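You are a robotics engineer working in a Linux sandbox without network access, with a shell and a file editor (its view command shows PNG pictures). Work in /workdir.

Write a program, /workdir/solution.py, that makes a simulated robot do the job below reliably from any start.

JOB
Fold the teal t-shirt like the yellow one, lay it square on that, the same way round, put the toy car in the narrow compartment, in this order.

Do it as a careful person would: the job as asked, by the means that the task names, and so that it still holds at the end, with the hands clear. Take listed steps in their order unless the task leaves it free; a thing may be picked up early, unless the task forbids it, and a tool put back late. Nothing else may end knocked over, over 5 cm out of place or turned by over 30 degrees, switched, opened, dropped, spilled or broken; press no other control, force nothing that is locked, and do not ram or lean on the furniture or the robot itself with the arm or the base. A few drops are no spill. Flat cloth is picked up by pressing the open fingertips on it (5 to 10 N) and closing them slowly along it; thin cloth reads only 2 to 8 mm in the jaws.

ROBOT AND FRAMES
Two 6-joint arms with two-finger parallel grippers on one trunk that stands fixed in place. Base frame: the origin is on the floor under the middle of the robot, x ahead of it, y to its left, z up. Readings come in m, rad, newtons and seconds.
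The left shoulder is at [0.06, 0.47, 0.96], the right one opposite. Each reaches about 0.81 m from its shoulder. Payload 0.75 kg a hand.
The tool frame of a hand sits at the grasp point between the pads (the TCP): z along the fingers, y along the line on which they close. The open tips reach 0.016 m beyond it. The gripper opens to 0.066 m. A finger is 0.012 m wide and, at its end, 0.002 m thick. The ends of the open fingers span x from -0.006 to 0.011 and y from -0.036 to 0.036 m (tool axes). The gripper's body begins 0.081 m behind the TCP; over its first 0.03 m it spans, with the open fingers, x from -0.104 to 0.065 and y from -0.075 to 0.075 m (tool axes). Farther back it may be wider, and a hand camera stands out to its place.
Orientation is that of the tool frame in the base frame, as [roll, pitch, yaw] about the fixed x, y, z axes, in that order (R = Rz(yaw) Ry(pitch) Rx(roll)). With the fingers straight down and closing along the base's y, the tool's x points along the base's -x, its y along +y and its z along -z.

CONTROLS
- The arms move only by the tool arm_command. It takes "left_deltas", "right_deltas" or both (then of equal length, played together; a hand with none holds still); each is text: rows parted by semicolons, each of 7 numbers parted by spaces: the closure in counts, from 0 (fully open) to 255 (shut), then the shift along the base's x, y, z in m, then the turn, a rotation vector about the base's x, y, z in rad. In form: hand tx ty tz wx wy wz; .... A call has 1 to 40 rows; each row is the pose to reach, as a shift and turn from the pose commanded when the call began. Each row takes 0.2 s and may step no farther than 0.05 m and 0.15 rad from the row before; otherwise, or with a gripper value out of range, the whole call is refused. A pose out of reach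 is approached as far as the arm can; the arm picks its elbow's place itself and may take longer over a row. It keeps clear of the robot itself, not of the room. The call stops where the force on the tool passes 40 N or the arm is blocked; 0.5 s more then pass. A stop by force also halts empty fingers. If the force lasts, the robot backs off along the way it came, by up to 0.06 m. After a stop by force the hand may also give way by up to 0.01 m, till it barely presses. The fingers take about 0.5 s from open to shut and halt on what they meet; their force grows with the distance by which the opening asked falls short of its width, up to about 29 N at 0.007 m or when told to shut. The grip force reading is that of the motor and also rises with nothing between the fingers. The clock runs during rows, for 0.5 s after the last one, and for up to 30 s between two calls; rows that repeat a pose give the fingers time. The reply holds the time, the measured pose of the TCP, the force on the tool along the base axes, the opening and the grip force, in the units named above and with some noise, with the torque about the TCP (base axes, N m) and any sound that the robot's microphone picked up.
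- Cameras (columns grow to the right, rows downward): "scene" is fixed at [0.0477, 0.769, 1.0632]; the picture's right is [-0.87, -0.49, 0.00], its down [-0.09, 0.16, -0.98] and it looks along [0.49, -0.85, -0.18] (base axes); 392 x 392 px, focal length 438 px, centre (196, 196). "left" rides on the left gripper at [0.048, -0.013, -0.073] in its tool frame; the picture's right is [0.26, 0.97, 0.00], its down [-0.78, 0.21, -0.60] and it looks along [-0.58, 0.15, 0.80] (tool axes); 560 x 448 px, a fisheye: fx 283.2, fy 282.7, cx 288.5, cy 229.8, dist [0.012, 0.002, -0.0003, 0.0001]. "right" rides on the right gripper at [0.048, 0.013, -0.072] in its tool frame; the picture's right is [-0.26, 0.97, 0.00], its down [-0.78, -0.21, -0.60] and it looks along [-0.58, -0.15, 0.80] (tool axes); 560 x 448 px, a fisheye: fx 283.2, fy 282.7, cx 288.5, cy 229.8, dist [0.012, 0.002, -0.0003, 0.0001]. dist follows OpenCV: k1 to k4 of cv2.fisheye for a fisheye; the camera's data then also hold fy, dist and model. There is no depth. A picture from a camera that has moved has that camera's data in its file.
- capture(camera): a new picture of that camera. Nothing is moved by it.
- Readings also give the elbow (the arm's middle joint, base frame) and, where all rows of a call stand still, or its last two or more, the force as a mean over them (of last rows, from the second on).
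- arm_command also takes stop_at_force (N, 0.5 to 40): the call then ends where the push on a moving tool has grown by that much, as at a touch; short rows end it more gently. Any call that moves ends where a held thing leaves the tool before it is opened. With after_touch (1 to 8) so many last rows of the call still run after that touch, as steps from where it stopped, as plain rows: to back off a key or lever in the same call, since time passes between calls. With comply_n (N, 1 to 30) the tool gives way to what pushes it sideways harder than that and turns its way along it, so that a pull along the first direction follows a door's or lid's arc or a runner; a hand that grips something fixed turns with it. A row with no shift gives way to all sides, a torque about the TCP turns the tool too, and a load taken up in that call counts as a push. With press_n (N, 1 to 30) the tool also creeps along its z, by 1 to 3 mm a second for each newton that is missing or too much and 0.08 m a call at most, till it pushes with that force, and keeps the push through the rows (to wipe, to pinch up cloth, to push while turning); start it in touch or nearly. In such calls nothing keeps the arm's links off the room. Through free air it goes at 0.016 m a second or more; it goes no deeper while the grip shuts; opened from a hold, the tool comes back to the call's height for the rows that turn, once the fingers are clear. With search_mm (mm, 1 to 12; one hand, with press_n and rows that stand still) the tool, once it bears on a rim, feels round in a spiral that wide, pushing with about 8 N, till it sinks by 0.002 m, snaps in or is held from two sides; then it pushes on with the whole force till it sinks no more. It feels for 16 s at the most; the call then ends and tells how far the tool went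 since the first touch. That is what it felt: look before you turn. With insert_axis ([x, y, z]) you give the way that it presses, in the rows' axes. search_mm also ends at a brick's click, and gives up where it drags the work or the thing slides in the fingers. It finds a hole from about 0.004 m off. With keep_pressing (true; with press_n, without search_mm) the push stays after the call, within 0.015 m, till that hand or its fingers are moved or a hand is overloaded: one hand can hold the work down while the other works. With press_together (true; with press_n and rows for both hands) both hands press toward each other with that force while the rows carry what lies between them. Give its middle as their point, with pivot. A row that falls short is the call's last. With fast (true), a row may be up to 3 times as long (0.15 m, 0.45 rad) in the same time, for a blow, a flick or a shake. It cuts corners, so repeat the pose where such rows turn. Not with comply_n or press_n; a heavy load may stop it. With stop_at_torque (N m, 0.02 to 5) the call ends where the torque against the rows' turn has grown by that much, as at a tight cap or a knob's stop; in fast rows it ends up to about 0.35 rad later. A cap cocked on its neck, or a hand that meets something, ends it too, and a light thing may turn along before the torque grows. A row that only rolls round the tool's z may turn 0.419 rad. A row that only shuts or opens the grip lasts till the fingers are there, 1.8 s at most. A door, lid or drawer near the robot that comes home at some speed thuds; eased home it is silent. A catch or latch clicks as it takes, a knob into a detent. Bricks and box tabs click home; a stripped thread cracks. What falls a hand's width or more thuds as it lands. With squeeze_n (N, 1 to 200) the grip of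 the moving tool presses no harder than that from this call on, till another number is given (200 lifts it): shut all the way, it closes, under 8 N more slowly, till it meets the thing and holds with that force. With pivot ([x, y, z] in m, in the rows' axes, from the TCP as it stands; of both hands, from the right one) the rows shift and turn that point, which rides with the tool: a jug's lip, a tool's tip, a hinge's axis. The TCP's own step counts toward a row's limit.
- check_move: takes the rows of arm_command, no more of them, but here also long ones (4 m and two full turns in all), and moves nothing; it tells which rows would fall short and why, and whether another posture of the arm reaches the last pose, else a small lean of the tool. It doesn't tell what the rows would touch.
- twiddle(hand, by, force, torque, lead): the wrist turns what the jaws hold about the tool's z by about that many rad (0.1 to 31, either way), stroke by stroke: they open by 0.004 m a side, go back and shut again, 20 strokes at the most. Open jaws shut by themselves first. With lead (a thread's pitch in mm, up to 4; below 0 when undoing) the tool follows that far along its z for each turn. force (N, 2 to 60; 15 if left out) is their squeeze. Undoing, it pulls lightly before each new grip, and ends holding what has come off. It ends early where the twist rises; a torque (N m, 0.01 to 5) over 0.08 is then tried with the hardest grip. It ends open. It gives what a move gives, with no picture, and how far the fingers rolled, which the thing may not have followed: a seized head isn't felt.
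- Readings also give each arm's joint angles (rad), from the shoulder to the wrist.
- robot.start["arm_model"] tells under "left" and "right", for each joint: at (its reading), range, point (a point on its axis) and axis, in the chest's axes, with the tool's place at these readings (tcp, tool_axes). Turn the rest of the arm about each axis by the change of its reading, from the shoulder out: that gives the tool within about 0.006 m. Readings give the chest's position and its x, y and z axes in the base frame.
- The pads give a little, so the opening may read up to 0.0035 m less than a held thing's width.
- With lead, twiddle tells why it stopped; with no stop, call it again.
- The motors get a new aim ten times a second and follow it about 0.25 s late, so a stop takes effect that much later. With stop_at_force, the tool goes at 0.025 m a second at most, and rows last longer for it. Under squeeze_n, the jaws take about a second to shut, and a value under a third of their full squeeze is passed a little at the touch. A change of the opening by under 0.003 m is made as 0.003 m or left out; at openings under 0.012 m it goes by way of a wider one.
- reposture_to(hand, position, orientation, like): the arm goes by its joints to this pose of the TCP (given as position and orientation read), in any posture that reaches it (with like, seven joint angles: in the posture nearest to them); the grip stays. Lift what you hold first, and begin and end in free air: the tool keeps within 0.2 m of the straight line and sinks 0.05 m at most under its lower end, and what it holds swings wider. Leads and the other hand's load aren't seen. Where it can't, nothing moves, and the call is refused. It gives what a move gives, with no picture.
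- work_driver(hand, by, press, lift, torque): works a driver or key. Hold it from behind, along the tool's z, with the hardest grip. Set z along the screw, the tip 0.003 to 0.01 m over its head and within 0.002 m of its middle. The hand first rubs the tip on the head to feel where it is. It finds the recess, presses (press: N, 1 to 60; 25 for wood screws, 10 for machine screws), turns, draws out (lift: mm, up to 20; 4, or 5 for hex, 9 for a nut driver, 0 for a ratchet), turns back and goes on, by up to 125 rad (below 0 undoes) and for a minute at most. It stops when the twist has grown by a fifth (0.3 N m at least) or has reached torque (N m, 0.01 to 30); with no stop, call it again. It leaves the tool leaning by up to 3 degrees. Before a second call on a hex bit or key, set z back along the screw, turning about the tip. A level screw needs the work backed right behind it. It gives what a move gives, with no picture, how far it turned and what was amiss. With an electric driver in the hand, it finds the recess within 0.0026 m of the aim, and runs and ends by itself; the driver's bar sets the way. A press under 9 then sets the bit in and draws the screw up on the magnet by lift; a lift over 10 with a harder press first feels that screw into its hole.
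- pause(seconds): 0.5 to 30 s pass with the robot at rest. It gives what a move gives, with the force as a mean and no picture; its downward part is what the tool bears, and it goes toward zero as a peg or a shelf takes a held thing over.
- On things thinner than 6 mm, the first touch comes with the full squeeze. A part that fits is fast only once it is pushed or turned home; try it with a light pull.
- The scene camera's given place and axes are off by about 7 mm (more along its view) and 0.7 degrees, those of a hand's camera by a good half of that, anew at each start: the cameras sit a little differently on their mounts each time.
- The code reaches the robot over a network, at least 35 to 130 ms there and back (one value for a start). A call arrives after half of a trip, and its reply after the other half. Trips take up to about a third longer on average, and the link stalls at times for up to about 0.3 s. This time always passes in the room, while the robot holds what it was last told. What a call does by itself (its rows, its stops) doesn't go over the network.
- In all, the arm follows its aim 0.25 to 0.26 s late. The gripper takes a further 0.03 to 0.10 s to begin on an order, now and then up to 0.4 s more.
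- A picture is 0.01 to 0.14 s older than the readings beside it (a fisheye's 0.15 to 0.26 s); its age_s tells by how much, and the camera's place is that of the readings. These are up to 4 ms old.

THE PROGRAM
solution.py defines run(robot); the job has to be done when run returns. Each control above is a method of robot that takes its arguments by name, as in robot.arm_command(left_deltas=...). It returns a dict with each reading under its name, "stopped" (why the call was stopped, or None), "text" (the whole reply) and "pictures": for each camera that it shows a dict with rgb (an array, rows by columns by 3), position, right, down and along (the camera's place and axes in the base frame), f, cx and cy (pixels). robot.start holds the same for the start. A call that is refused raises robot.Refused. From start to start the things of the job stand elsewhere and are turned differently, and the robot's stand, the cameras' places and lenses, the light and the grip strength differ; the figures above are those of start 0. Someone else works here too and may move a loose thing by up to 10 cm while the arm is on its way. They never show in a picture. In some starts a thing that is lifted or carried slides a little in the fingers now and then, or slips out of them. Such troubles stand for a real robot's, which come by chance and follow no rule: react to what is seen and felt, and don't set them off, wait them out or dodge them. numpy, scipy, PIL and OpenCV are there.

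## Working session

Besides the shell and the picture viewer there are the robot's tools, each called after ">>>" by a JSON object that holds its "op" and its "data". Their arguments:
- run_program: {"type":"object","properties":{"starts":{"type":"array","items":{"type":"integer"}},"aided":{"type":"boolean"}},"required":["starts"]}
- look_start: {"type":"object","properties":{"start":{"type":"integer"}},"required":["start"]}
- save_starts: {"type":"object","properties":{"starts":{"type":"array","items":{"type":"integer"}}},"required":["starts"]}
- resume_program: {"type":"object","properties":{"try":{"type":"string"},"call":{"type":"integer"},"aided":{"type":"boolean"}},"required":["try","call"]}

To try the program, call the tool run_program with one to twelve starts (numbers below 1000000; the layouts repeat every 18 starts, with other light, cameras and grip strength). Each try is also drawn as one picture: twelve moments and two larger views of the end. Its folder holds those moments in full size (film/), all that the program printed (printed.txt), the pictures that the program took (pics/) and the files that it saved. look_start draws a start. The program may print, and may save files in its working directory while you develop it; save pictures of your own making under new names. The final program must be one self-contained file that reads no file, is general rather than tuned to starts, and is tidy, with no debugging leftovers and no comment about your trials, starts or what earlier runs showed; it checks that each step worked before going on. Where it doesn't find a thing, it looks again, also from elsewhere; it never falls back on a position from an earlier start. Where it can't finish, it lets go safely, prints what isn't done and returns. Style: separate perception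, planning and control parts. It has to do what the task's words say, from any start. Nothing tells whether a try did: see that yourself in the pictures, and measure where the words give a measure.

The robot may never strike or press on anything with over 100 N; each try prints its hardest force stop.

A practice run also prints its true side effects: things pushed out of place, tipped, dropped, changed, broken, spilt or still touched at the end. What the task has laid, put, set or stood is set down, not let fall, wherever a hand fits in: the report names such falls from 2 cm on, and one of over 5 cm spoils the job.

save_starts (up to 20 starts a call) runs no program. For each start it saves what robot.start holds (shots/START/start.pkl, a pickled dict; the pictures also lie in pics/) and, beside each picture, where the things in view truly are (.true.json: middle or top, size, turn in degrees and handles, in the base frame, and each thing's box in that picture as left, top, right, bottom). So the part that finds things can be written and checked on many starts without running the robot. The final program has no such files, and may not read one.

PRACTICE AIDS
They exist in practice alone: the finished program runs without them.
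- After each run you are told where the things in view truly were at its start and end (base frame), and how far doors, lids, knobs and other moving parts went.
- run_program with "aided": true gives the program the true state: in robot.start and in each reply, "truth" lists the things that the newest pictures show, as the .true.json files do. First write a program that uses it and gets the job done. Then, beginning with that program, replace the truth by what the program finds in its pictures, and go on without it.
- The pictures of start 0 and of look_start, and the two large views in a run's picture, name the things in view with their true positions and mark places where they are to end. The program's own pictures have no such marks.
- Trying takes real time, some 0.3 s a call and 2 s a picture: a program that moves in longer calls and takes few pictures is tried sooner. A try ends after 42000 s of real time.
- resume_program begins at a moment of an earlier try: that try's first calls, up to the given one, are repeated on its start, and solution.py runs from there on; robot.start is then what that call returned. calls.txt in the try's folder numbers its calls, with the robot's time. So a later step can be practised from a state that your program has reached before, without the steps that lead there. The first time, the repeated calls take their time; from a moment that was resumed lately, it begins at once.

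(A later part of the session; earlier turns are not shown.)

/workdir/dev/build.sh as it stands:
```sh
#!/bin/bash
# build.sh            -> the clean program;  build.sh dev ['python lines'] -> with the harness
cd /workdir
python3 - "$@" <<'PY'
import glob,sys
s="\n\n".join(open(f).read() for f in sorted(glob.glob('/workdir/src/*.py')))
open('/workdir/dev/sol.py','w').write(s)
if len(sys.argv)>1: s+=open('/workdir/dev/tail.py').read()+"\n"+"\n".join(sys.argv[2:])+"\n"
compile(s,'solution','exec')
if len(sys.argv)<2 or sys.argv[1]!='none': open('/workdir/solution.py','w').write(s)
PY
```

```bash
cd /workdir; cat src/c_planning.py
```

```text
# =====================================================================================
# Planning: poses
# =====================================================================================

HAND_HULL = np.array([(0.065, 0.0, -0.09), (0.0, 0.06, -0.06), (0.0, -0.06, -0.06), (-0.115, 0.0, -0.125),
                      *itertools.product((-0.022, 0.022), (-0.075, 0.075), (-0.097, -0.115))])
CAMERA_PLACE, CLEAR_SIGHT = np.array([0.048, 0.0, -0.089]), np.array([-0.22, 0.0, 1.0])     # in the tool's axes
GOOD_MARGIN = 0.15
USUAL_LEAN, MOST_LEAN = rad(40), rad(49)     # leaning farther sideways, a hand would lie on the table
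NEAREST_X = 0.265       # the hands keep this far from the trunk
SIDES = {"left": 1, "right": -1}
PARKED = {"left": Pose(np.array([0.33, 0.42, 1.05]), tool_axes(0.0)),
          "right": Pose(np.array([0.3, -0.25, 1.0]), tool_axes(rad(30)))}
REST = {h: Pose(np.array([0.36, 0.3 * side, 1.08]), FINGERS_DOWN) for h, side in SIDES.items()}

Scoop = namedtuple("Scoop", "edge inward depth R")      # how a finger goes under the cloth


def raised(pose, height):
    return Pose(pose.tip + UP * height, pose.R)


def backed(pose, distance):
    return Pose(pose.tip - pose.R[:, 2] * distance, pose.R)


def opened(pose, opening):
    """Where the hand must be for its lower finger to stay in place as it opens by so much."""
    return Pose(pose.tip + pose.R[:, 1] * np.sign(pose.R[2, 1]) * opening / 2, pose.R)


def yaw_of(pose):
    return heading(-perp(pose.R[:2, 1]))


def nearer_way_round(yaw, direction):
    """The yaw or its opposite, whichever is nearer to the direction."""
    return direction + wrap(2 * (yaw - direction)) / 2


def reaching(arm, tip, yaw, toward=None, least=0.0):
    """The pose at `tip` that leans least, toward the arm's bearing unless told otherwise."""
    tip = np.asarray(tip, float)
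    toward = arm.bearing(tip) if toward is None else toward
    most = 50 + 400 * np.clip(tip[2] - TABLE_Z - 0.04, 0, 0.15)
    poses = [Pose(tip, tool_axes(yaw, lean, toward)) for lean in np.arange(least, rad(most), rad(2))]
    return max(poses, key=lambda pose: min(arm.margin(pose), GOOD_MARGIN))


def sidelong(arm, tip, yaw, toward, lean=USUAL_LEAN, most=MOST_LEAN):
    """A pose that leans this way, or as nearly so as the arm's reach allows."""
    sense = np.sign(wrap(arm.bearing(tip) - toward))
    poses = [Pose(tip, tool_axes(yaw, min(lean + swing / 2, most), toward + sense * swing))
             for swing in rad(np.arange(0, 50, 2))]
    return max(poses, key=lambda pose: min(arm.margin(pose), 0.1))


def pinching(arm, place, yaw, height=0.0):
    """The pose for a pinch: it leans only so that both fingertips stay level."""
    toward = nearer_way_round(yaw, arm.bearing(place))
    R = reaching(arm, above(place, height - 0.012), yaw, toward).R
    return Pose(above(place, height) + 0.006 * np.clip(R[2, 0] / 0.15, -1, 1) * R[:, 0], R)


def scooping(scoop, depth, height, opening):
    """A pose leaning over an edge, its lower fingertip at that depth within the edge and that height."""
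    return opened(Pose(above(scoop.edge + scoop.inward * depth, height), scoop.R), opening)


def scoop_at(arm, edge, inward, depth, yaw):
    """A scoop that leans no farther than it takes for the arm to reach both ends of the finger's way."""
    toward = nearer_way_round(yaw + np.pi / 2, heading(inward))
    scoops = [Scoop(edge, inward, depth, sidelong(arm, above(edge + beyond * inward, 0.015), yaw, toward, lean).R)
              for beyond in (0.05, 0.035) for lean in np.linspace(USUAL_LEAN, MOST_LEAN, 5)]
    return max(scoops, key=lambda scoop: min(0.05, *(arm.margin(scooping(scoop, *place)) for place in (
        (-0.018, 0.0, 0.05), (depth, 0.006, 0.05), (depth, 0.006, 0.0)))))


def viewing(arm, target, height, yaw):
    """A pose whose camera sees the target from that height, clear of the fingers."""
    poses = []
    for lean in rad(sorted(range(-20, 50, 2), key=abs)):
        R = tool_axes(yaw, lean, arm.bearing(target))
        sight = R @ CLEAR_SIGHT
        poses.append(Pose(above(target, 0.0) + sight * height / sight[2] - R @ CAMERA_PLACE, R))
    return max(poses, key=lambda pose: min(arm.margin(pose), GOOD_MARGIN, arm.radius(pose.tip) - 0.1,
                                           GOOD_MARGIN + pose.tip[0] - NEAREST_X))


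def survey_poses(shift):
    """Poses of both hands whose pictures, taken together, show the table from many sides."""
    plan = [((0.36, 0.30, 1.12), 0, 0, 0), ((0.44, 0.42, 1.05), 60, 0, 0), ((0.42, 0.38, 1.0), 20, 25, -90),
            ((0.40, 0.25, 1.0), -20, 25, 90), ((0.34, 0.2, 0.92), -10, 0, 0), ((0.42, 0.26, 1.10), -80, 0, 0),
            ((0.56, 0.25, 1.08), -150, 22, -25), ((0.52, 0.22, 1.05), -30, 15, -25)]
    return [{h: Pose((np.array(tip) + shift) * [1, side, 1], tool_axes(rad(yaw * side), rad(lean), rad(toward * side)))
             for h, side in SIDES.items()} for tip, yaw, lean, toward in plan]


# =====================================================================================
# Planning: unfolding and folding
# =====================================================================================

Bench = namedtuple("Bench", "near right left")      # the part of the table where the shirt is folded
STRIP_WIDTH, STRIP_LENGTH = 0.161, 0.385
HANGING_END_Z, HANGING_LENGTH, LEVEL_REACH = 0.93, 0.41, 0.725
EASY_LAY_X, FARTHEST_LAY_X = 0.352, 0.395       # where the shirt may lie for the left hand to reach its shoulder
FIRST_CREASE, NEAR_THE_SLEEVE, STRETCH = (0.09, 0.351), (0.115, 0.339), 0.008
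COLLAR_CREEP = 0.005        # the second fold draws the collar this much toward it


def bench_on(table):
    return Bench(table.near, min(-0.05, table.left - 0.39), table.left)


def ways_through(arms, legs, yaws):
    """Poses for both hands; a leg gives each hand's x, y, height and, unless it is the usual one, yaw."""
    return {h: [reaching(arms[h], above(leg[i][:2], leg[i][2]), (*leg[i], yaws[i])[3]) for leg in legs]
            for i, h in enumerate(HANDS)}


def corner_to_lift(arm, shirt, bench, direction, attempt):
    """The corner to lift the shirt by: a sleeve's, else a sharp one that lies in this direction or near the arm."""
    def usable(corner):
        return (arm.margin(raised(corner_pinch(arm, corner, 0.012), -0.015)) > 0.03
                and corner.place[0] > bench.near + 0.005 and bench.right - 0.03 < corner.place[1] < bench.left)

    def rank(corner):
        remoteness = arm.radius(corner.place) if direction is None else -corner.place @ along(direction)
        return remoteness + (corner.sharpness < rad(60))

    choice = list(filter(usable, open_sleeves(shirt) + sorted(shirt.corners(), key=rank)))
    return choice[attempt % len(choice)] if choice else None


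def corner_pinch(arm, corner, depth):
    """A pinch whose hand faces the cloth, so that this hangs with its upper face to the right once it is lifted."""
    place = corner.place + depth * corner.inward
    turn = wrap(heading(corner.inward) - arm.bearing(place))
    return pinching(arm, place, arm.bearing(place) + np.clip(turn, -rad(135), rad(135)))


def hanging_place(bench):
    return np.array([max(bench.near + 0.14, 0.42), bench.right + 0.17])


def holding_up(arm, place):
    return reaching(arm, np.append(place, HANGING_END_Z + HANGING_LENGTH), arm.bearing(place), least=rad(60))


def hoisting(arm, start, bench):
    place = hanging_place(bench)
    halfway = reaching(arm, np.append((start.tip[:2] + place) / 2, 1.1), arm.bearing(place), least=rad(30))
    return [raised(start, 0.04), halfway, holding_up(arm, place)]


def round_the_hanging_end(arm, place):
    """Three poses on an arc round the hanging shirt's end, looking at it."""
    ways = arm.bearing(place) + rad([45, 0, -40])
    return [Pose(np.append(place + [0, -0.03] - along(way) * 0.18, HANGING_END_Z + 0.04), tool_axes(way, rad(lean)))
            for way, lean in zip(ways, (65, 42, 65))]


def end_to_take(ends):
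    """The lowest end; far ones seem lower than they are."""
    return min(ends, key=lambda end: end[2] + 0.2 * end[1])


def within_level_reach(arm, place, end):
    """Where the shirt, now hanging at this place, must hang for the level hand to reach its end."""
    return np.array([place[0], max(place[1] + LEVEL_REACH - 0.035 - arm.radius(end), 0.0)])


def free_approach(arm, place, end, ends, attempt):
    """By how much the hand's way to the end is swung off the arm's bearing, so as to pass the other ends."""
    def room(swing):
        passed = end[:2] - 0.07 * along(arm.bearing(place) + swing)
        return min(0.06, *(dist(other[:2], passed) for other in ends))

    return max(rad([35, -35] if attempt % 3 == 2 else [-35, 35]), key=room)


def taking_the_end(arm, end, direction, depth):
    """A nearly level approach to the hanging end."""
    poses = [Pose(end, tool_axes(direction, rad(lean))) for lean in (78, 70, 62, 54)]
    return max(([backed(pose, distance) for distance in (0.06, 0.02, -depth)] for pose in poses),
               key=lambda way: min(0.05, *map(arm.margin, way)))


def diagonal_lay(arms, bench, span, farthest):
    """Stretch the shirt between the hands, then lay it down while drawing it toward the robot."""
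    x = min(bench.near + 0.05, farthest)
    y = min(bench.right + 0.05, bench.left - max(span, 0.41))
    start = hanging_place(bench)[0] + 0.03
    legs = [((start, y + 0.03 + 0.73 * span, 0.26 + 0.58 * span), (start, y + 0.03, 0.26))]
    legs += [((x + ahead, y + span - 0.02, height), (x + ahead, y, height))
             for ahead, height in ((0.23, 0.335), (0.275, 0.305), (0.195, 0.215), (0.035, 0.06), (0.0, 0.02))]
    return ways_through(arms, legs, rad([-45, 60]))


def setting_down(arm, start, bench):
    """A way that lays cloth, which hangs from one hand, down on the bench."""
    out = along(arm.bearing(hanging_place(bench)))
    place = arm.shoulder[:2] + min(arm.radius(hanging_place(bench)), 0.7) * out
    legs = [((2 * start.tip[:2] + place) / 3, 0.38), (place, 0.42), (place + 0.07 * out, 0.27),
            (place - 0.07 * out, 0.03)]
    return [reaching(arm, above(*leg), arm.bearing(place)) for leg in legs]


def shoulder_pinch(arm, shirt, lie, depth):
    """A pinch that closes along the shoulder seam, and so takes both layers.

    If the front is up it is where the first fold is to run, else where the sleeve will leave the print in sight."""
    outward = perp(unit(lie.table(SHOULDER) - lie.table(COLLAR[0])))
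    place = shirt.nearest(lie.table(NEAR_THE_SLEEVE if shirt.star is None else FIRST_CREASE))
    return pinching(arm, place - depth * outward, heading(outward))


def curtain_lay(arms, bench, held):
    """Lift the shirt by a shoulder and a hem corner and lay it out flat, the held side folded over.

    Gives both hands' ways, and the right hand's further way that turns the hem corner over."""
    left, right = held["left"].tip, held["right"].tip
    x, y, span = max(bench.near + 0.04, 0.29), bench.right + 0.012, dist(left[:2], right[:2]) + STRETCH
    far, yaws = min(x + 0.44, 0.795), rad([60, 65])
    yaw = yaw_of(held["left"])
    legs = [((left[0] - 0.01, left[1], 0.05, yaw), (right[0] + 0.005, right[1] + 0.003, 0.04)),
            ((x + 0.2, y + span - 0.02, 0.26, (yaw + yaws[0]) / 2), (x + 0.08, y, 0.24))]
    for x_left, up_left, x_right, up_right in (
            (far - 0.16, 0.385, far - 0.24, 0.37), (far, 0.368, far - 0.10, 0.345), (x + 0.37, 0.31, x + 0.315, 0.28),
            (x + 0.28, 0.245, x + 0.255, 0.21), (x + 0.15, 0.14, x + 0.13, 0.125),
            (x + 0.02, 0.035, x - 0.005, 0.045), (x, 0.018, x - 0.03, 0.025)):
        apart = np.sqrt(span ** 2 - (x_left - x_right) ** 2 - (up_left - up_right) ** 2)
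        legs.append(((x_left, y + apart, up_left), (x_right, y, up_right)))
    turning = [reaching(arms["right"], above((x + ahead, y), height), yaws[1])
               for ahead, height in ((-0.025, 0.042), (0.0, 0.046), (0.02, 0.034), (0.032, 0.017))]
    return ways_through(arms, legs, yaws), turning


def hem_pinch(arm, corner, depth):
    return pinching(arm, corner.place + depth * corner.inward, heading(corner.inward) - np.pi / 2)


def sleeve_pinch(arm, shirt, lie, depth):
    """A pinch on the sleeve's upper edge near its tip, with the wrist wound up for turning it over."""
    outward = unit(lie.table(SLEEVE_TIP) - lie.table(SHOULDER))
    place = shirt.nearest(lie.table(SLEEVE_TIP) - 0.03 * outward) - depth * perp(outward)
    return pinching(arm, place, min(heading(outward) + np.pi, arm.bearing(place) + rad(160)))


def side_fold(arms, lie, held, crease):
    """Fold the open side over at the crease; the left hand rolls so that the sleeve turns over with it."""
    left, right = (lie.pattern(held[h].tip) for h in HANDS)
    sleeve, hem = left[0] - crease - COLLAR_CREEP, max(right[0] - crease, 0.043)
    yaws = [yaw_of(held[h]) % (2 * np.pi) for h in HANDS]
    ways = {h: [] for h in HANDS}
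    for out, up, up_hem, rolled in ((0.97, 0.2, 0.015, 0.0), (0.6, 0.65, 0.035, 0.25), (0.05, 0.98, 0.048, 0.5),
                                    (-0.4, 0.88, 0.045, 0.75), (-0.75, 0.55, 0.033, 0.95), (-0.97, 0.2, 0.018, 1.0)):
        yaw = yaws[0] + rolled * (lie.angle + rad(30) - yaws[0])
        tip = above(lie.table((left[0] - sleeve + out * sleeve, left[1])), up * sleeve)
        ways["left"].append(sidelong(arms["left"], tip, yaw, lie.angle - np.pi / 2, rad(35), rad(44)) if rolled
                            else Pose(tip, held["left"].R))
        tip = above(lie.table((right[0] - hem + out * hem, right[1])), up_hem)
        ways["right"].append(reaching(arms["right"], tip, yaws[1]))
    return ways


def strip_swing(arm, bench, strip):
    """Draw the strip round by its hem end, on an arc, till the collar points to the robot."""
    radius, start, end = 0.205, strip.yaw - np.pi, rad(-10)
    first = strip.at((0.085 - strip.size[0] / 2 + radius, 0))
    last = np.array([min(bench.near + 0.311, 0.655), 0.12]) - radius * along(end)
    poses = []
    for share in np.linspace(0, 1, 9):
        angle, pivot = start + share * (end - start), first + min(share / 0.375, 1) * (last - first)
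        poses.append(pinching(arm, pivot + radius * along(angle), angle, 0.005))
    return poses


PACKET_Y, FLIP_SPREAD, SCOOP_DEPTH = 0.123, 0.006, 0.022
FLIP_HOLD, CARRY_HOLD = 0.068, 0.078    # how far from the collar the hands hold for the last fold, and for carrying
CARRY_TIPS = {"left": 0.055, "right": 0.04}         # how near the middle the fingertips go for carrying
SQUARELY = {"left": 0.0, "right": 0.0}
ASLANT = {"left": rad(10), "right": rad(-30)}       # yaws that keep the hands' bodies away from the box


def side_scoops(arms, block, edges, depths, slants):
    return {h: scoop_at(arms[h], edge, along(block.yaw - side * np.pi / 2), depth, block.yaw + slants[h])
            for (h, side), edge, depth in zip(SIDES.items(), edges, depths)}


def flip_scoops(arms, shirt, strip):
    return side_scoops(arms, strip, shirt.sides(strip, FLIP_HOLD - strip.size[0] / 2), 2 * [SCOOP_DEPTH], SQUARELY)


def carry_scoops(arms, shirt, packet):
    """Scoops so deep that they get the packet's narrower lower half, too."""
    edges = shirt.sides(packet, packet.size[0] / 2 - CARRY_HOLD)
    depths = [max(SCOOP_DEPTH, dist(*edges) / 2 - CARRY_TIPS[h]) for h in HANDS]
    return side_scoops(arms, packet, edges, depths, ASLANT)


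def collar_flip(arms, bench, strip, held):
    """Draw the strip back, then roll its collar half over the hem half, low, so that the sides stay folded."""
    left, right = (held[h].tip[:2] for h in HANDS)
    start = strip._replace(centre=(left + right) / 2)
    back = strip._replace(centre=np.array([max(bench.near - 0.1, NEAREST_X), PACKET_Y]), yaw=0.0)
    half, end = dist(left, right) / 2 + FLIP_SPREAD, 2 * (PACKET_SIZE[0] - FLIP_HOLD)
    legs = [(start, 0.0, 0.02, 0), (back, 0.015, 0.025, 0), (back, 0.0, 0.06, 45), (back, 0.01, 0.075, 85),
            (back, 0.05, 0.085, 120), (back, end - 0.01, 0.085, 135), (back, end, 0.055, 146),
            (back, end - 0.003, 0.03, 150)]
    return abreast(arms, half, legs, SQUARELY)


def abreast(arms, half, legs, slants, most_lean=MOST_LEAN):
    """Ways for hands that hold both sides; a leg gives a block, how far ahead in it, the height and the roll."""
    def pose(hand, block, ahead, height, roll):
        side, yaw = SIDES[hand], block.yaw + slants[hand]
        return sidelong(arms[hand], above(block.at((ahead, side * half)), height), yaw + side * rad(roll),
                        yaw - side * np.pi / 2, most=most_lean)

    return {h: [pose(h, *leg) for leg in legs] for h in HANDS}


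def carrying(arms, packet, held, widths, pile):
    """Carry the packet onto the pile; its hanging fold is drawn over the divider, which pulls it straight.

    In being taken up, the packet has slid toward the hand whose jaws hold more of it."""
    left, right = (held[h].tip[:2] for h in HANDS)
    hold, top = packet.local((left + right) / 2), pile.top - TABLE_Z
    slid = np.clip(0.003 + 2.5 * (widths["left"] - widths["right"]), -0.008, 0.01)
    start, end = packet._replace(centre=packet.at(hold)), pile._replace(centre=pile.at(hold - (0, slid)))
    legs = [(start, 0.0, 0.04, 0), (start, -0.025, 0.11, -10), (start, -0.03, 0.19, -15), (end, -0.09, 0.19, -15),
            (end, -0.08, top + 0.1, -15), (end, -0.04, top + 0.068, -15), (end, -0.003, top + 0.046, -12),
            (end, 0.018, top + 0.034, -5), (end, 0.015, top + 0.024, 0)]
    return abreast(arms, dist(left, right) / 2 + 0.003, legs, ASLANT, rad(53))


def pats(arm, shirt, packet):
    """Poses on the laid shirt's sides, which stand up in loops near its fold."""
    places = [edge + 0.027 * along(packet.yaw - side * np.pi / 2) for ahead in (0.035, 0.085)
              for edge, side in zip(shirt.sides(packet, ahead - packet.size[0] / 2), SIDES.values())]
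    return [pinching(arm, place, packet.yaw + np.pi / 2, PILE_HEIGHT + 0.01) for place in places]


def fetching_pinch(arm, shirt, direction, box, floor_at):
    """A pinch on a stray shirt: within its outline, toward a direction, within reach and clear of the box's walls."""
    plan = Plan(TABLE_Z, shirt.outline.min(0) - 0.01, shirt.outline.max(0) + 0.01)
    depth = ndimage.distance_transform_edt(plan.filled(shirt.outline)) * plan.cell
    places = plan.points[..., :2]
    toward = along(np.pi if direction is None else direction)
    worth = (np.minimum(np.minimum(depth, 0.02), np.abs(box.distance(places)) - 0.015)
             + 0.1 * places @ toward - 0.3 * np.maximum(arm.radius(places), 0.58))
    place = places[np.unravel_index(np.argmax(np.where(depth > 0, worth, -1)), worth.shape)]
    return pinching(arm, place, arm.bearing(place), floor_at(place))


# =====================================================================================
# Planning: the box and the car
# =====================================================================================

def wall_grip(arm, box, height, twist=0.0):
    """A pose astride the box's end wall."""
    return reaching(arm, above(box.at((-box.size[0] / 2, 0)), height), box.yaw + twist + np.pi / 2)


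def wall_twist(box, place):
    """The wall gives in the grip, so a box that is turned on the spot needs the hand to turn farther."""
    on_the_spot = dist(box.centre, place.centre) < 0.04
    return np.clip(2 * wrap(place.yaw - box.yaw), -rad(5), rad(5)) * on_the_spot


def scooping_hull(scoop):
    """The points of a scooping hand that come lower than the box's rim."""
    poses = [scooping(scoop, depth, 0.0, FULL_OPENING) for depth in (-0.016, 0.02)]
    points = np.concatenate([pose.tip + HAND_HULL @ pose.R.T for pose in poses])
    return points[points[:, 2] < TABLE_Z + BOX_HEIGHT + 0.005]


def box_for_laying(arms, bench, room, box, pile, scoops):
    """Where the box must stand for both hands to reach the pile, with room to take up the packet."""
    hand = scooping_hull(scoops["right"])

    def worth(place):
        left_side, end_wall = pile.carried(box, place).at((0.035, 0.056)), place.at((-box.size[0] / 2, 0))
        return min(0.745 - arms["left"].radius(left_side), place.distance(hand).min() - 0.005,
                   room.at(place.outline()).min() + 0.005, end_wall[0] - NEAREST_X + 0.025,
                   place.centre[0] - bench.near - 0.045)

    best = max((box._replace(centre=np.array([x, y]), yaw=yaw) for yaw in rad([5, 10, 15, 20])
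                for x in np.arange(0.39, 0.47, 0.005) for y in np.arange(-0.26, -0.18, 0.005)), key=worth)
    return box if worth(box) > min(worth(best) - 0.01, 0.0) else best


def box_off_the_bench(bench, box):
    """Where the box leaves the bench free: where it stands, if it does so there."""
    outline = box.outline()
    if outline[outline[:, 0] < bench.near + 0.36, 1].max(initial=-1.0) < bench.right - 0.07:
        return box
    return box._replace(centre=np.array([max(box.centre[0], bench.near + 0.3), bench.right - 0.08 - box.size[1] / 2]),
                        yaw=0.0)


def passing(*stops):
    """The blocks that the box fills on its way from stop to stop."""
    return [a._replace(centre=a.centre + share * (b.centre - a.centre), yaw=a.yaw + share * wrap(b.yaw - a.yaw))
            for a, b in zip(stops, stops[1:]) for share in np.linspace(0, 1, 6)]


def folding_space(bench):
    return Block(np.array([bench.near + 0.25, (bench.left + bench.right - 0.04) / 2]), 0.0,
                 np.array([0.6, bench.left - bench.right + 0.04]), TABLE_Z)


def scooping_space(packet, scoops):
    """The packet, and the space that the hands need beside it."""
    return [packet] + [block_around(np.r_[scooping_hull(scoop)[:, :2], [scoop.edge]], TABLE_Z)
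                       for scoop in scoops.values()]


CAR_GRIP = 0.019        # the fingertips' height over the car's underside
FINGER_ROOM = 0.052     # what the open fingers need on each side of the car's middle
CAR_CLEARANCE, CAR_REACH = 0.015, 0.66


def free_place(bench, room, needed, car, cost):
    """The car at a roomy place off the blocks that are needed; `cost` ranks equally roomy places."""
    def clearance(places):
        return np.min([block.distance(places) for block in needed]
                      + [room.at(places) - 0.012, places[:, 0] - bench.near, bench.left - places[:, 1] - 0.02], 0)

    places = room.plan.points[..., :2].reshape(-1, 2)
    place = places[np.argmax(np.minimum(clearance(places), 0.06) - cost(places))]
    return max((car._replace(centre=place, yaw=yaw) for yaw in rad([90, 120, 60, 30, 150, 0])),
               key=lambda parked: min(clearance(parked.outline()).min(), 0.03))


def parking_place(arms, bench, room, box, needed, car):
    """Where the car can wait: near it, never against the box and, if may be, within the right hand's reach."""
    def cost(places):
        left, right = (np.abs(arms[h].radius(places) - 0.39) < 0.17 for h in HANDS)
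        return (0.02 * np.linalg.norm(places - car.centre, axis=1) + np.where(right, 0, np.where(left, 0.015, 1))
                + (box.distance(places) < FINGER_ROOM))

    return free_place(bench, room, needed, car, cost)


def handover_place(arms, bench, room, needed, car):
    """Where one hand can leave the car for the other; only the left one may have to lean there."""
    left, right = (arms[h].radius for h in HANDS)
    car = free_place(bench, room, needed, car, lambda places: 0.4 * np.maximum(left(places) - 0.05, right(places)))
    return car._replace(yaw=arms["left"].bearing(car.centre))


def box_off_the_car(room, box, car):
    """Where the box leaves the fingers room beside the car: where it stands, if it does so there."""
    fingers = car.at(list(itertools.product((-0.022, 0.0, 0.022), (-FINGER_ROOM, FINGER_ROOM))))
    if box.distance(fingers).min() > -0.004 or box.distance(car.centre) < 0:
        return box
    places = [box._replace(centre=box.centre + 0.04 * along(way)) for way in box.yaw + rad(np.arange(0, 360, 45))]
    return max(places, key=lambda place: place.distance(fingers).min() + 2 * min(room.at(place.outline()).min(), 0.01))


def car_grip(arm, car):
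    """A pose astride the middle of the car's body."""
    return reaching(arm, np.append(car.centre, car.top - CAR_HEIGHT + CAR_GRIP),
                    nearer_way_round(car.yaw, arm.bearing(car.centre) + rad(20)))


def car_way(arm, obstacles, car, goal):
    """Carry the car low, and lift it only over what stands in its way."""
    start, end = car_grip(arm, car), car_grip(arm, goal)
    poses = [between(start, end, share) for share in np.linspace(0, 1, 31)]
    low = min(start.tip[2], end.tip[2])
    heights = np.array([max([low] + [block.top + CAR_GRIP for block in obstacles if block.distance(pose.tip) < 0.055])
                        for pose in poses])
    over = np.nonzero(heights > low)[0]
    first, last = (max(over[0] - 1, 0), min(over[-1] + 1, 30)) if len(over) else (0, 30)
    legs = [(0, heights[0]), (first, heights[0]), (first, heights.max()), (last, heights.max()), (last, heights[-1]),
            (30, heights[-1])]
    return [Pose(np.append(poses[i].tip[:2], z + CAR_CLEARANCE), poses[i].R) for i, z in dict.fromkeys(legs)]
```

```bash
cd /workdir; cat src/d_control.py; ls runs | tail -14
```

```text
# =====================================================================================
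# Control: moving
# =====================================================================================

ROW_SHIFT, ROW_TURN, ROWS_PER_CALL = 0.048, 0.145, 40
SHUT, EMPTY_WIDTH, TWO_LAYERS, BOTH_HALVES = 0.0, 0.0007, 0.0016, 0.005


def rows_needed(a, b, shift=ROW_SHIFT, turn=ROW_TURN):
    travel = max(dist(a.tip, b.tip), dist(tcp(a), tcp(b)))
    return int(max(np.ceil(travel / shift), np.ceil(np.linalg.norm(rotvec(b.R @ a.R.T)) / turn), 1))


def tcp(pose):
    return pose.tip - TIP * pose.R[:, 2]


def row_text(origin, rows):
    lines = []
    for pose, opening in rows:
        closure = int(round(255 * np.clip(1 - opening / FULL_OPENING, 0, 1)))
        change = np.r_[tcp(pose) - tcp(origin), rotvec(pose.R @ origin.R.T)]
        lines.append(f"{closure} " + " ".join(f"{x:.5f}" for x in change))
    return "; ".join(lines)


def early_end(reply):
    """Why a call ended before its last row was done, or None."""
    return reply["stopped"] or next((line for line in reply["text"].splitlines() if "out of reach" in line), None)


def listed(ways):
    return {h: [way] if isinstance(way, Pose) else list(way) for h, way in ways.items()}


class Body:
    """Moves the hands in true coordinates, and keeps the newest readings."""

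    def __init__(self, robot):
        self.robot = robot
        chest = np.array(robot.start["chest position"])
        self.arms = {h: Arm(robot.start["arm_model"][h], chest) for h in HANDS}
        self.take(robot.start)
        self.opening = {h: FULL_OPENING for h in HANDS}
        self.holding = {h: False for h in HANDS}
        self.sent, self.aim, self.lag, self.adrift = {}, {}, {}, True
        for hand in HANDS:
            self.restart(hand)

    def take(self, reply):
        self.read, self.width = {}, {}
        for hand in HANDS:
            R = Rotation.from_euler("xyz", reply[hand + "_orientation"]).as_matrix()
            self.read[hand] = Pose(np.array(reply[hand + "_position"]) + TIP * R[:, 2], R)
            self.width[hand] = reply[hand + "_width"]

    def restart(self, hand):
        """Go on from the measured pose, which is roughly the robot's command after a stop."""
        self.sent[hand], self.aim[hand] = self.read[hand], self.pose(hand)
        self.lag[hand], self.adrift = np.zeros(6), True

    def rest(self):
        """Send both hands to their resting poses, which makes the commanded poses known exactly."""
        for hand, pose in REST.items():
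            self.take(self.robot.reposture_to(
                hand=hand, position=tcp(pose).tolist(), like=np.insert(self.arms[hand].inverse(pose), 2, 0).tolist(),
                orientation=Rotation.from_matrix(pose.R).as_euler("xyz").tolist()))
            self.restart(hand)
            self.sent[hand] = pose
        self.adrift = False

    def pose(self, hand):
        return self.arms[hand].true_pose(self.read[hand])

    def held(self):
        """Where the fingertips truly are, with the axes that they were sent to."""
        return {h: Pose(self.pose(h).tip, self.aim[h].R) for h in HANDS}

    def look(self, *hands, wait=0.5):
        """Pictures from these hands' cameras, once all has come to rest."""
        self.take(self.robot.pause(seconds=wait))
        self.check_holds()
        return [View(self.robot.capture(camera=h)["pictures"][h], self.arms[h], self.read[h]) for h in hands]

    def commands(self, hand, path):
        """The poses to command for a true path: joint errors, friction and limits are allowed for."""
        arm, lag, poses = self.arms[hand], self.lag[hand], []
        before = arm.inverse(self.aim[hand])
        for pose in path:
            q = arm.inverse(pose)
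            lifting = np.array([0.004, 0.0042 * abs(arm.gravity_torque(q)[1]), 0.014, 0.004, 0.005, 0.005])
            lowering = np.array([0.004, 0.0, 0.002, 0.004, 0.003, 0.005])
            lag = np.clip(lag + 4 * (q - before), -lifting, lowering)
            command = np.clip(q - arm.joint_error(q) + lag, *(arm.limits + [0.02, -0.02]).T)
            poses.append((arm.forward(command), lag))
            before = q
        return poses

    def play(self, paths, openings=None):
        """Run equally long true paths, one for each hand named, with one opening or one for each pose."""
        count = max(map(len, paths.values()), default=0)
        done, stops = 0, 0
        while done < count:
            commands = {h: self.commands(h, paths[h][done:]) for h in paths}
            rows, index, last = {h: [] for h in paths}, [], dict(self.sent)
            for i in range(count - done):
                parts = max(rows_needed(last[h], commands[h][i][0]) for h in paths)
                if index and len(index) + parts > ROWS_PER_CALL:
                    break
                for h in paths:
                    opening = self.opening[h] if openings is None else np.broadcast_to(openings, count)[done + i]
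                    rows[h] += [(between(last[h], commands[h][i][0], (k + 1) / parts), opening) for k in range(parts)]
                    last[h] = commands[h][i][0]
                index += [i] * parts
            reply = self.robot.arm_command(**{h + "_deltas": row_text(self.sent[h], rows[h]) for h in paths})
            self.take(reply)
            trouble = early_end(reply)
            row = re.search(r"row (\d+)", trouble or "")
            row = min(int(row[1]), len(index)) - 1 if row else -1
            for h in paths:
                self.sent[h], self.lag[h] = commands[h][index[row]]
                self.aim[h], self.opening[h] = paths[h][done + index[row]], rows[h][row][1]
                if reply["stopped"] or h in (trouble or ""):
                    self.restart(h)
            self.check_holds(trouble if "left the tool" in (trouble or "") else "")
            done, stops = done + index[row] + 1, stops + bool(trouble)
            if stops > 2 or "force" in (trouble or ""):
                raise Failure("an arm is held up: " + trouble)

    def check_holds(self, slip=""):
        lost = [h for h in HANDS if self.holding[h] and (self.width[h] < EMPTY_WIDTH or h + " hand" in slip)]
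        for hand in lost:
            self.holding[hand] = False
        if lost:
            raise Failure(f"the {' and the '.join(lost)} hand lost its hold")

    def check_reach(self, hand, pose):
        if self.arms[hand].margin(pose) < -0.05:
            raise Failure(f"the {hand} arm does not reach {np.round(pose.tip, 2)}")

    def lines(self, starts, ways, step, turn):
        """Paths along straight lines through the poses, the hands going leg by leg together."""
        paths, at = {h: [] for h in ways}, dict(starts)
        for leg in zip(*ways.values()):
            ends = dict(zip(ways, leg))
            for h, end in ends.items():
                self.check_reach(h, end)
            count = max(rows_needed(at[h], ends[h], step, turn) for h in ways)
            for h in ways:
                paths[h] += [between(at[h], ends[h], (i + 1) / count) for i in range(count)]
            at.update(ends)
        return paths

    def move(self, step=0.028, turn=0.1, opening=None, **ways):
        """Move the hands named along straight lines through their poses."""
        self.play(self.lines(self.aim, listed(ways), step, turn), opening)

    def travel(self, opening=None, step=0.025, **ways):
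        """Move the hands named to their first poses by turning each joint evenly, then on along lines."""
        ways, spans, count = listed(ways), {}, 1
        for h, (end, *_) in ways.items():
            self.check_reach(h, end)
            spans[h] = self.arms[h].inverse(self.aim[h]), self.arms[h].inverse(end)
            coarse = [self.arms[h].forward(q) for q in np.linspace(*spans[h], 7)]
            count = max(count, *(rows_needed(a, b, 0.04 / 6, 0.125 / 6) for a, b in zip(coarse, coarse[1:])))
        onward = self.lines({h: way[0] for h, way in ways.items()}, {h: way[1:] for h, way in ways.items()}, step, 0.1)
        paths = {h: [self.arms[h].forward(q) for q in np.linspace(*spans[h], count + 1)[1:]] + onward[h] for h in ways}
        self.play(paths, opening)

    def set_opening(self, hands, opening, rows=1):
        """Open or shut the fingers where they are."""
        ramp = np.linspace(max((self.opening[h] for h in hands), default=0), opening, rows + 1)[1:]
        self.holding.update({h: False for h in hands})
        self.play({h: [raised(self.aim[h], 0.0002 * (i % 2 - 1)) for i in range(rows + 1)] for h in hands},
                  [*ramp, opening])
        self.holding.update({h: opening == SHUT and self.width[h] > EMPTY_WIDTH for h in hands})


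# =====================================================================================
# Control: taking hold and letting go
# =====================================================================================

class Hands(Body):
    """The ways in which the hands take hold of things."""

    def make_room_for(self, hand):
        """Park the other hand, unless it holds something."""
        other = HANDS[1 - HANDS.index(hand)]
        if not self.holding[other] and dist(self.aim[other].tip, PARKED[other].tip) > 0.01:
            self.travel(FULL_OPENING, **{other: PARKED[other]})

    def pressing(self, hand, pose, force):
        """The pose to aim at for the soft arm to press at `pose` with about this force."""
        return raised(pose, -force * self.arms[hand].radius(pose.tip) ** 2 / 310)

    def corrected(self, hand, pose):
        """The pose to aim at for the hand to get to `pose`, given how far it is off its aim now."""
        return Pose(pose.tip - self.pose(hand).tip + self.aim[hand].tip, pose.R)

    def pinch(self, hand, plan, opening=0.024, least=EMPTY_WIDTH):
        """Pinch up flat cloth, if may be to the `least` thickness; plan(extra) is so much farther from its edge."""
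        arm = self.arms[hand]
        for extra, wanted in ((0.0, least), (0.004, least), (0.009, EMPTY_WIDTH)):
            pose = plan(extra)
            self.travel(opening + 2 * extra, **{hand: [raised(pose, 0.075 if extra else 0.12), raised(pose, 0.025)]})
            creep = np.append(along(arm.bearing(pose.tip)) * 0.02 * max(arm.radius(pose.tip) - 0.4, 0), -0.002)
            self.move(0.009, **{hand: self.pressing(hand, self.corrected(hand, Pose(pose.tip - creep, pose.R)), 7)})
            self.set_opening([hand], SHUT, 5)
            if self.width[hand] > wanted:
                return
            self.release([hand], opening, 0.05)
        raise Failure("the cloth was not caught")

    def scoop(self, scoops, opening):
        """Slide the lower fingers under the cloth's edges and shut on all its layers."""
        table, widths = {h: 0.0 for h in HANDS}, [*np.linspace(opening, SHUT, 6), SHUT, SHUT, SHUT]

        def pose(hand, depth, height, width=opening):
            return scooping(scoops[hand], depth, table[hand] + height, width)

        self.travel(opening, **{h: [pose(h, -0.02, 0.14), pose(h, -0.018, 0.03)] for h in HANDS})
        self.move(0.006, **{h: pose(h, -0.014, -0.002) for h in HANDS})
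        table = {h: self.pose(h).tip[2] - pose(h, 0.0, 0.0).tip[2] for h in HANDS}
        if self.adrift or max(table.values()) > 0.015:
            raise Failure("a hand has come down on something")
        shutting = {h: [pose(h, scoops[h].depth, 0.0016 + 0.0007 * i, width) for i, width in enumerate(widths)]
                    for h in HANDS}
        try:
            self.move(0.01, **{h: [pose(h, -0.014, 0.0), shutting[h][0]] for h in HANDS})
            self.play({h: shutting[h][2:] for h in HANDS}, widths[1:-1])
            if min(self.width.values()) < EMPTY_WIDTH:
                raise Failure("the cloth's edge was not caught")
        except Failure:
            self.withdraw(max(0.03, *self.width.values()))
            raise
        self.holding.update({h: True for h in HANDS})

    def grip_body(self, hand, pose, width):
        """Shut on a thing's body, higher up if wider parts are in the way; gives by how much higher."""
        for higher in (0.0, 0.004, 0.008):
            self.move(0.02, opening=0.056, **{hand: raised(pose, 0.04)})
            self.move(0.015, **{hand: self.corrected(hand, raised(pose, higher))})
            self.set_opening([hand], SHUT, 3)
            caught = self.width[hand] / width
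            if 0.75 < caught < (1.4 if higher < 0.008 else 1.9):
                return higher
            self.set_opening([hand], 0.056)
            if caught <= 0.75:
                break
        raise Failure("the thing was not caught by its body")

    def drag(self, hand, poses):
        """Draw cloth along under the open fingertips."""
        self.travel(FULL_OPENING, **{hand: [raised(poses[0], 0.12), raised(poses[0], 0.04)]})
        self.move(0.015, **{hand: self.pressing(hand, poses[0], 4)})
        self.move(0.02, 0.07, **{hand: [self.pressing(hand, pose, 4) for pose in poses[1:]]})
        self.move(**{hand: raised(poses[-1], 0.1)})

    def pat(self, hand, poses):
        """Press the open fingertips lightly on the cloth at each of these poses."""
        way = [raised(poses[0], 0.1)]
        for pose in poses:
            way += [raised(pose, 0.07), self.pressing(hand, pose, 4), raised(pose, 0.07)]
        self.travel(0.05, 0.018, **{hand: way})

    def release(self, hands, opening=0.025, up=0.1):
        self.set_opening(hands, opening)
        poses = {h: raised(self.aim[h], up) for h in hands}
        self.move(**{h: pose if self.arms[h].margin(pose) > 0.05 else reaching(self.arms[h], pose.tip, yaw_of(pose))
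                     for h, pose in poses.items()})

    def withdraw(self, opening):
        """Open both hands, the lower fingers staying where they are, and draw them out from under the cloth."""
        widths = [*np.linspace(max(self.width.values()), opening, 5)[1:], opening]
        self.holding.update({h: False for h in HANDS})
        self.play({h: [opened(self.aim[h], width - self.width[h]) for width in widths] for h in HANDS}, widths)
        self.move(0.018, **{h: [backed(self.aim[h], 0.06), raised(backed(self.aim[h], 0.06), 0.08)] for h in HANDS})
075_start137
076_start137
077_start151
077_start154
077_start155
077_start157
077_start158
077_start159
077_start160
077_start161
077_start162
077_start163
077_start173
077_start191
```

```bash
cd /workdir; for s in 155 157 161; do echo == $s; ls runs/077_start$s | head -20; cat runs/077_start$s/printed.txt | cut -c1-220 | tail -40; done
```

```text
== 155
calls.txt
film
film.png
log.pkl
log.txt
pics
printed.txt
snaps.pkl
solution.py
Trouble in lay_on_pile: an arm is held up: stopped in row 4 (left hand): the force on the tool passed its limit at 40 N (the readings are from after the stop); the commanded pose is now the measured one
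The shirt is folded anew: its collar is off the middle
halted
== 157
calls.txt
film
film.png
log.pkl
log.txt
pics
printed.txt
snaps.pkl
solution.py
The shirt is folded anew: it is not of the yellow one's size
halted
== 161
calls.txt
film
film.png
log.pkl
log.txt
pics
printed.txt
snaps.pkl
solution.py
undone []
```

```bash
cd /workdir/dev; cat t_end.py; cat t_len.py; cat t_pat.py; cat b77.sh; (time python3 t_end.py 077_) 2>&1 | tail -30
```

```text
from h import *
from runviews import runviews
src=open('/workdir/dev/tail.py').read(); exec(src[src.index('def thaw'):src.index('class Proxy')])
ims=[];lab=[]
for d in sorted(glob.glob('/workdir/runs/'+sys.argv[1]+'*')):
    run=os.path.basename(d); L=open(d+'/log.txt').read().splitlines()
    k=[i for i,l in enumerate(L) if 'STEP stow_car' in l]
    if not k: print(run,'no stow'); continue
    ids=[int(l.split()[1]) for l in L[k[-1]:] if l.startswith('  shot')]
    arms,V,S=runviews(run,ids); J=thaw(pickle.load(open(d+'/snaps.pkl','rb'))[-1]['job']); pile=J['pile']; box=J['box']
    h=PILE_HEIGHT+PACKET_HEIGHT; sh=find_shirt(V[:2],h); b=sh.block(pile.yaw); loc=pile.local(sh.outline)
    print(run,'size',b.size.round(3),'turn',round(np.degrees(b.yaw-pile.yaw)),'edges mm (fold,right | collar,left)',((np.abs([loc.min(0),loc.max(0)])-[0.0995,0.09])*1000).round().astype(int).tolist(),'star',pile.local(sh.star).round(3),'out',round(sticking_out(sh,b),3),'crease',round(creased_area(sh,b)*1e6))
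    g=np.stack(np.meshgrid(np.arange(0.14,-0.2,-0.001),np.arange(0.13,-0.13,-0.001),indexing='ij'),-1); P=np.dstack([pile.at(g),np.full(g.shape[:2],TABLE_Z+h)])
    v=max(V,key=lambda v:(sample(~v.hidden,v.project(P))>0.99)[30:260].sum()); px=v.project(P)
    im=np.dstack([sample(v.rgb[...,c],px) for c in (2,1,0)]).astype(np.uint8).copy()
    cv2.rectangle(im,(40,40),(220,240),(0,0,255),1); ims.append(im); lab.append(run[9:])
montage(ims,6,'/workdir/dev/t.png',1,lab)
import glob,re,sys,numpy as np
R=[]
for d in sum((sorted(glob.glob('/workdir/runs/'+p+'*')) for p in sys.argv[1].split(',')),[]):
    try: L=open(d+'/log.txt').read().splitlines()
    except: continue
    near=[float(l.split('[')[1].split()[0]) for l in L if l.startswith('NOTE calibrate')]
    if not near: continue
    step=None; strip=a=b=None
    for l in L:
        if l.startswith('NOTE STEP'): step=l.split()[2]
        m=re.search(r'size=\[(\S+)\s+(\S+?)\s*\]',l)
        if 'find_shirt' in l and step=='fold_across' and m and a is None: strip=float(m[1]),float(m[2])
        if 'packet_fault' in l and m:
            s=re.search(r'star=\[\s*(\S+)',l); v=(float(m[1]),float(m[2]),float(s[1])+float(m[1])/2)
            if step=='lay_on_pile' and a is None: a=v
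            if step=='check_pile': b=v
        if 'anew' in l and a: break
    if a: R.append((near[0],d[-12:],strip,a,b))
for r in sorted(R): print('%.3f'%r[0],r[1],r[2],np.round(r[3],3),r[4] and np.round(r[4],3))
for lo in (0.21,0.26,0.31,0.36):
    X=[r for r in R if lo<r[0]<lo+0.05 and r[4]]
    if X: print(lo,len(X),np.mean([r[3] for r in X],0).round(4),np.std([r[3] for r in X],0).round(4),np.mean([r[4] for r in X],0).round(4),np.std([r[4] for r in X],0).round(4))
from h import *
S=pickle.load(open('/workdir/runs/'+sys.argv[1]+'/log.pkl','rb')); ims=[];lab=[]
for s in S:
    if s['side']!='scene': continue
    t=teal(s); x,y=Camera(s['pic']).project(t['centre']).astype(int) if not ims else (x,y)
    im=cv2.copyMakeBorder(s['pic']['rgb'][...,::-1].copy(),80,80,80,80,0)[y+25:y+125,x:x+160]; ims.append(cv2.resize(im,None,fx=3.2,fy=3.2,interpolation=cv2.INTER_CUBIC)); lab.append(f"{t['top_z']} {t['centre'][2]} {t['lies_open']}")
montage(ims,3,'t.png',1,lab)
./build.sh dev "
OPTS['stop']=lambda name,hist: time.time()-_T0>(3000 if name=='spread' else 4800)
_pat=Hands.pat
def _seen_pat(b,hand,poses):
    b.robot.scene(); note('PATS',[_JOB[0].pile.local(p.tip).round(3).tolist() for p in poses])
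    for part in (poses[:2],poses[2:]):
        if part: _pat(b,hand,part); b.robot.scene()
Hands.pat=_seen_pat
"
077_start151 size [0.19  0.179] turn -2 edges mm (fold,right | collar,left) [[-8, -9], [0, 8]] star [-0.013  0.004] out 0.004 crease 0
077_start154 size [0.198 0.18 ] turn 2 edges mm (fold,right | collar,left) [[-1, 6], [-1, -4]] star [-0.014 -0.009] out 0.003 crease 0
077_start155 no stow
077_start157 no stow
077_start158 size [0.176 0.172] turn 3 edges mm (fold,right | collar,left) [[-15, -4], [-9, 1]] star [-0.019 -0.003] out 0.003 crease 0
077_start159 size [0.183 0.169] turn 3 edges mm (fold,right | collar,left) [[-8, -15], [-9, 7]] star [-0.02   0.003] out 0.003 crease 0
077_start160 size [0.186 0.178] turn 0 edges mm (fold,right | collar,left) [[-6, -8], [-6, 6]] star [-0.021 -0.002] out 0.003 crease 0
077_start161 size [0.187 0.159] turn 1 edges mm (fold,right | collar,left) [[-5, -2], [-6, -18]] star [-0.008 -0.006] out 0.008 crease 0
077_start162 size [0.189 0.19 ] turn -4 edges mm (fold,right | collar,left) [[0, 12], [-7, -1]] star [-0.015 -0.011] out 0.004 crease 0
077_start163 size [0.196 0.182] turn -2 edges mm (fold,right | collar,left) [[-6, -3], [6, 7]] star [-0.021  0.009] out 0.002 crease 0
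077_start173 size [0.179 0.181] turn 3 edges mm (fold,right | collar,left) [[-15, -7], [-2, 10]] star [-0.028  0.009] out 0.003 crease 0
077_start191 size [0.191 0.17 ] turn 10 edges mm (fold,right | collar,left) [[4, -1], [-7, 6]] star [-0.008  0.   ] out 0.001 crease 0

real	0m6.008s
user	0m3.556s
sys	0m0.511s
```

View /workdir/dev/t.png

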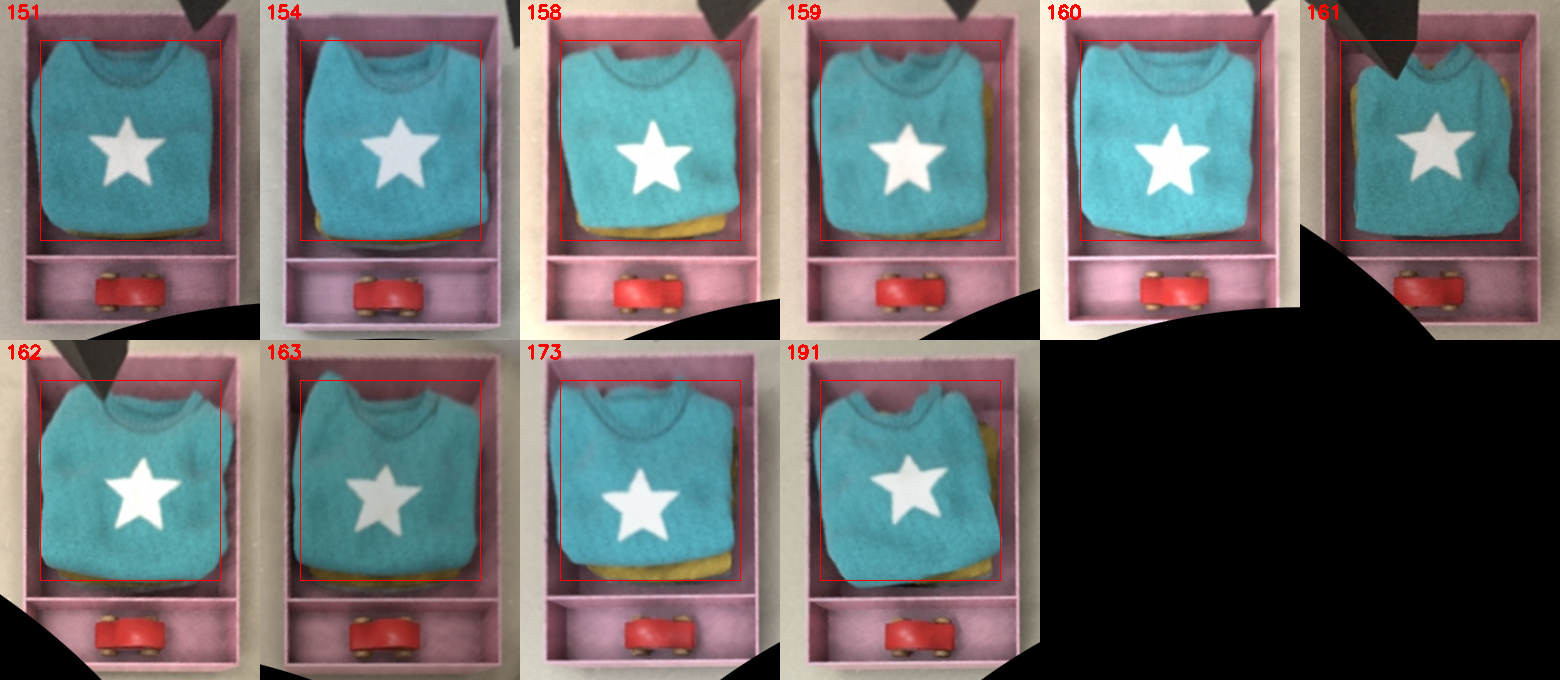

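```bash
cd /workdir/dev; python3 t_len.py 077_; for s in 155 157 161; do echo == $s; grep -n -E "STEP|packet_fault|TRUTH|teal|anew" ../runs/077_start$s/log.txt | cut -c1-260 | tail -24; done
```

```text
0.229 077_start158 (0.389, 0.147) [0.188 0.18  0.067] [0.178 0.175 0.061]
0.234 077_start160 (0.382, 0.152) [0.187 0.183 0.078] [0.187 0.178 0.07 ]
0.236 077_start159 (0.371, 0.148) [0.189 0.166 0.078] [0.186 0.169 0.066]
0.281 077_start151 (0.379, 0.155) [0.193 0.183 0.08 ] [0.19  0.18  0.074]
0.282 077_start161 (0.373, 0.149) [0.193 0.16  0.088] [0.187 0.162 0.084]
0.332 077_start157 (0.376, 0.166) [0.198 0.145 0.075] None
0.333 077_start163 (0.378, 0.16) [0.19  0.186 0.069] [0.189 0.183 0.064]
0.333 077_start162 (0.379, 0.161) [0.203 0.194 0.082] [0.194 0.191 0.078]
0.335 077_start154 (0.377, 0.162) [0.201 0.185 0.079] [0.195 0.18  0.076]
0.381 077_start191 (0.362, 0.156) [0.196 0.169 0.079] [0.193 0.175 0.08 ]
0.382 077_start155 (0.376, 0.15) [0.182 0.175 0.066] [0.181 0.19  0.064]
0.382 077_start173 (0.372, 0.16) [0.18  0.175 0.053] [0.177 0.178 0.049]
0.21 3 [0.188  0.1763 0.0743] [0.0008 0.0074 0.0052] [0.1837 0.174  0.0658] [0.004  0.0037 0.0039]
0.26 2 [0.193  0.1715 0.084 ] [0.     0.0115 0.0045] [0.1885 0.171  0.0788] [0.0015 0.009  0.0048]
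0.31 3 [0.198  0.1883 0.0763] [0.0057 0.004  0.0053] [0.1927 0.1847 0.073 ] [0.0026 0.0046 0.006 ]
0.36 3 [0.186 0.173 0.066] [0.0071 0.0028 0.0106] [0.1837 0.181  0.0645] [0.0068 0.0065 0.0122]
== 155
2:NOTE STEP survey after call 2 t=2.4 real=2
41:NOTE STEP spread after call 34 t=32.1 real=169
86:NOTE STEP fold_side after call 67 t=125.3 real=1207
110:NOTE STEP fold_across after call 83 t=157.3 real=1811
122:NOTE STEP fold_across after call 94 t=181.3 real=2085
153:NOTE STEP lay_on_pile after call 116 t=221.2 real=2593
161:NOTE packet_fault None size=[0.182 0.175] star=[-0.025 -0.014] out=0.001 creases=0
197:NOTE STEP lay_on_pile after call 152 t=279.5 real=2653
205:NOTE packet_fault None size=[0.182 0.176] star=[-0.025 -0.013] out=0.001 creases=0
234:NOTE STEP lay_on_pile after call 179 t=328.7 real=3488
245:NOTE STEP smooth after call 189 t=339.8 real=3499
258:NOTE STEP check_pile after call 201 t=364.3 real=3655
265:NOTE packet_fault its collar is off the middle size=[0.181 0.19 ] star=[-0.026 -0.022] out=0.006 creases=0
266:NOTE PRINT The shirt is folded anew: its collar is off the middle
267:NOTE STEP spread after call 207 t=371.6 real=3663
== 157
2:NOTE STEP survey after call 2 t=2.5 real=2
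41:NOTE STEP spread after call 34 t=33.8 real=168
115:NOTE STEP fold_side after call 96 t=167.1 real=1252
151:NOTE STEP fold_across after call 122 t=218.0 real=2290
163:NOTE STEP fold_across after call 133 t=242.1 real=2550
185:NOTE STEP lay_on_pile after call 146 t=271.6 real=3134
193:NOTE packet_fault it is not of the yellow one's size size=[0.198 0.145] star=[-0.024  0.015] out=0.002 creases=180
194:NOTE PRINT The shirt is folded anew: it is not of the yellow one's size
195:NOTE STEP spread after call 153 t=288.3 real=3149
== 161
2:NOTE STEP survey after call 2 t=2.5 real=2
41:NOTE STEP spread after call 34 t=31.7 real=165
86:NOTE STEP fold_side after call 67 t=124.8 real=1242
119:NOTE STEP fold_across after call 92 t=172.9 real=1841
140:NOTE STEP fold_across after call 112 t=205.7 real=2092
162:NOTE STEP lay_on_pile after call 125 t=234.1 real=2792
170:NOTE packet_fault None size=[0.193 0.16 ] star=[-0.008  0.003] out=0.009 creases=0
206:NOTE STEP lay_on_pile after call 161 t=292.2 real=2908
214:NOTE packet_fault None size=[0.192 0.16 ] star=[-0.009  0.003] out=0.009 creases=0
239:NOTE STEP smooth after call 183 t=333.5 real=3598
253:NOTE STEP check_pile after call 196 t=362.1 real=3745
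260:NOTE packet_fault None size=[0.187 0.162] star=[-0.01  -0.005] out=0.003 creases=1
266:NOTE STEP put_box_back after call 208 t=375.4 real=3757
284:NOTE STEP stow_car after call 226 t=401.8 real=3796
304:NOTE STEP stow_car after call 245 t=426.9 real=3826
314:NOTE STEP tidy_up after call 254 t=437.0 real=3833
315:NOTE STEP put_box_back after call 254 t=437.0 real=3834
```

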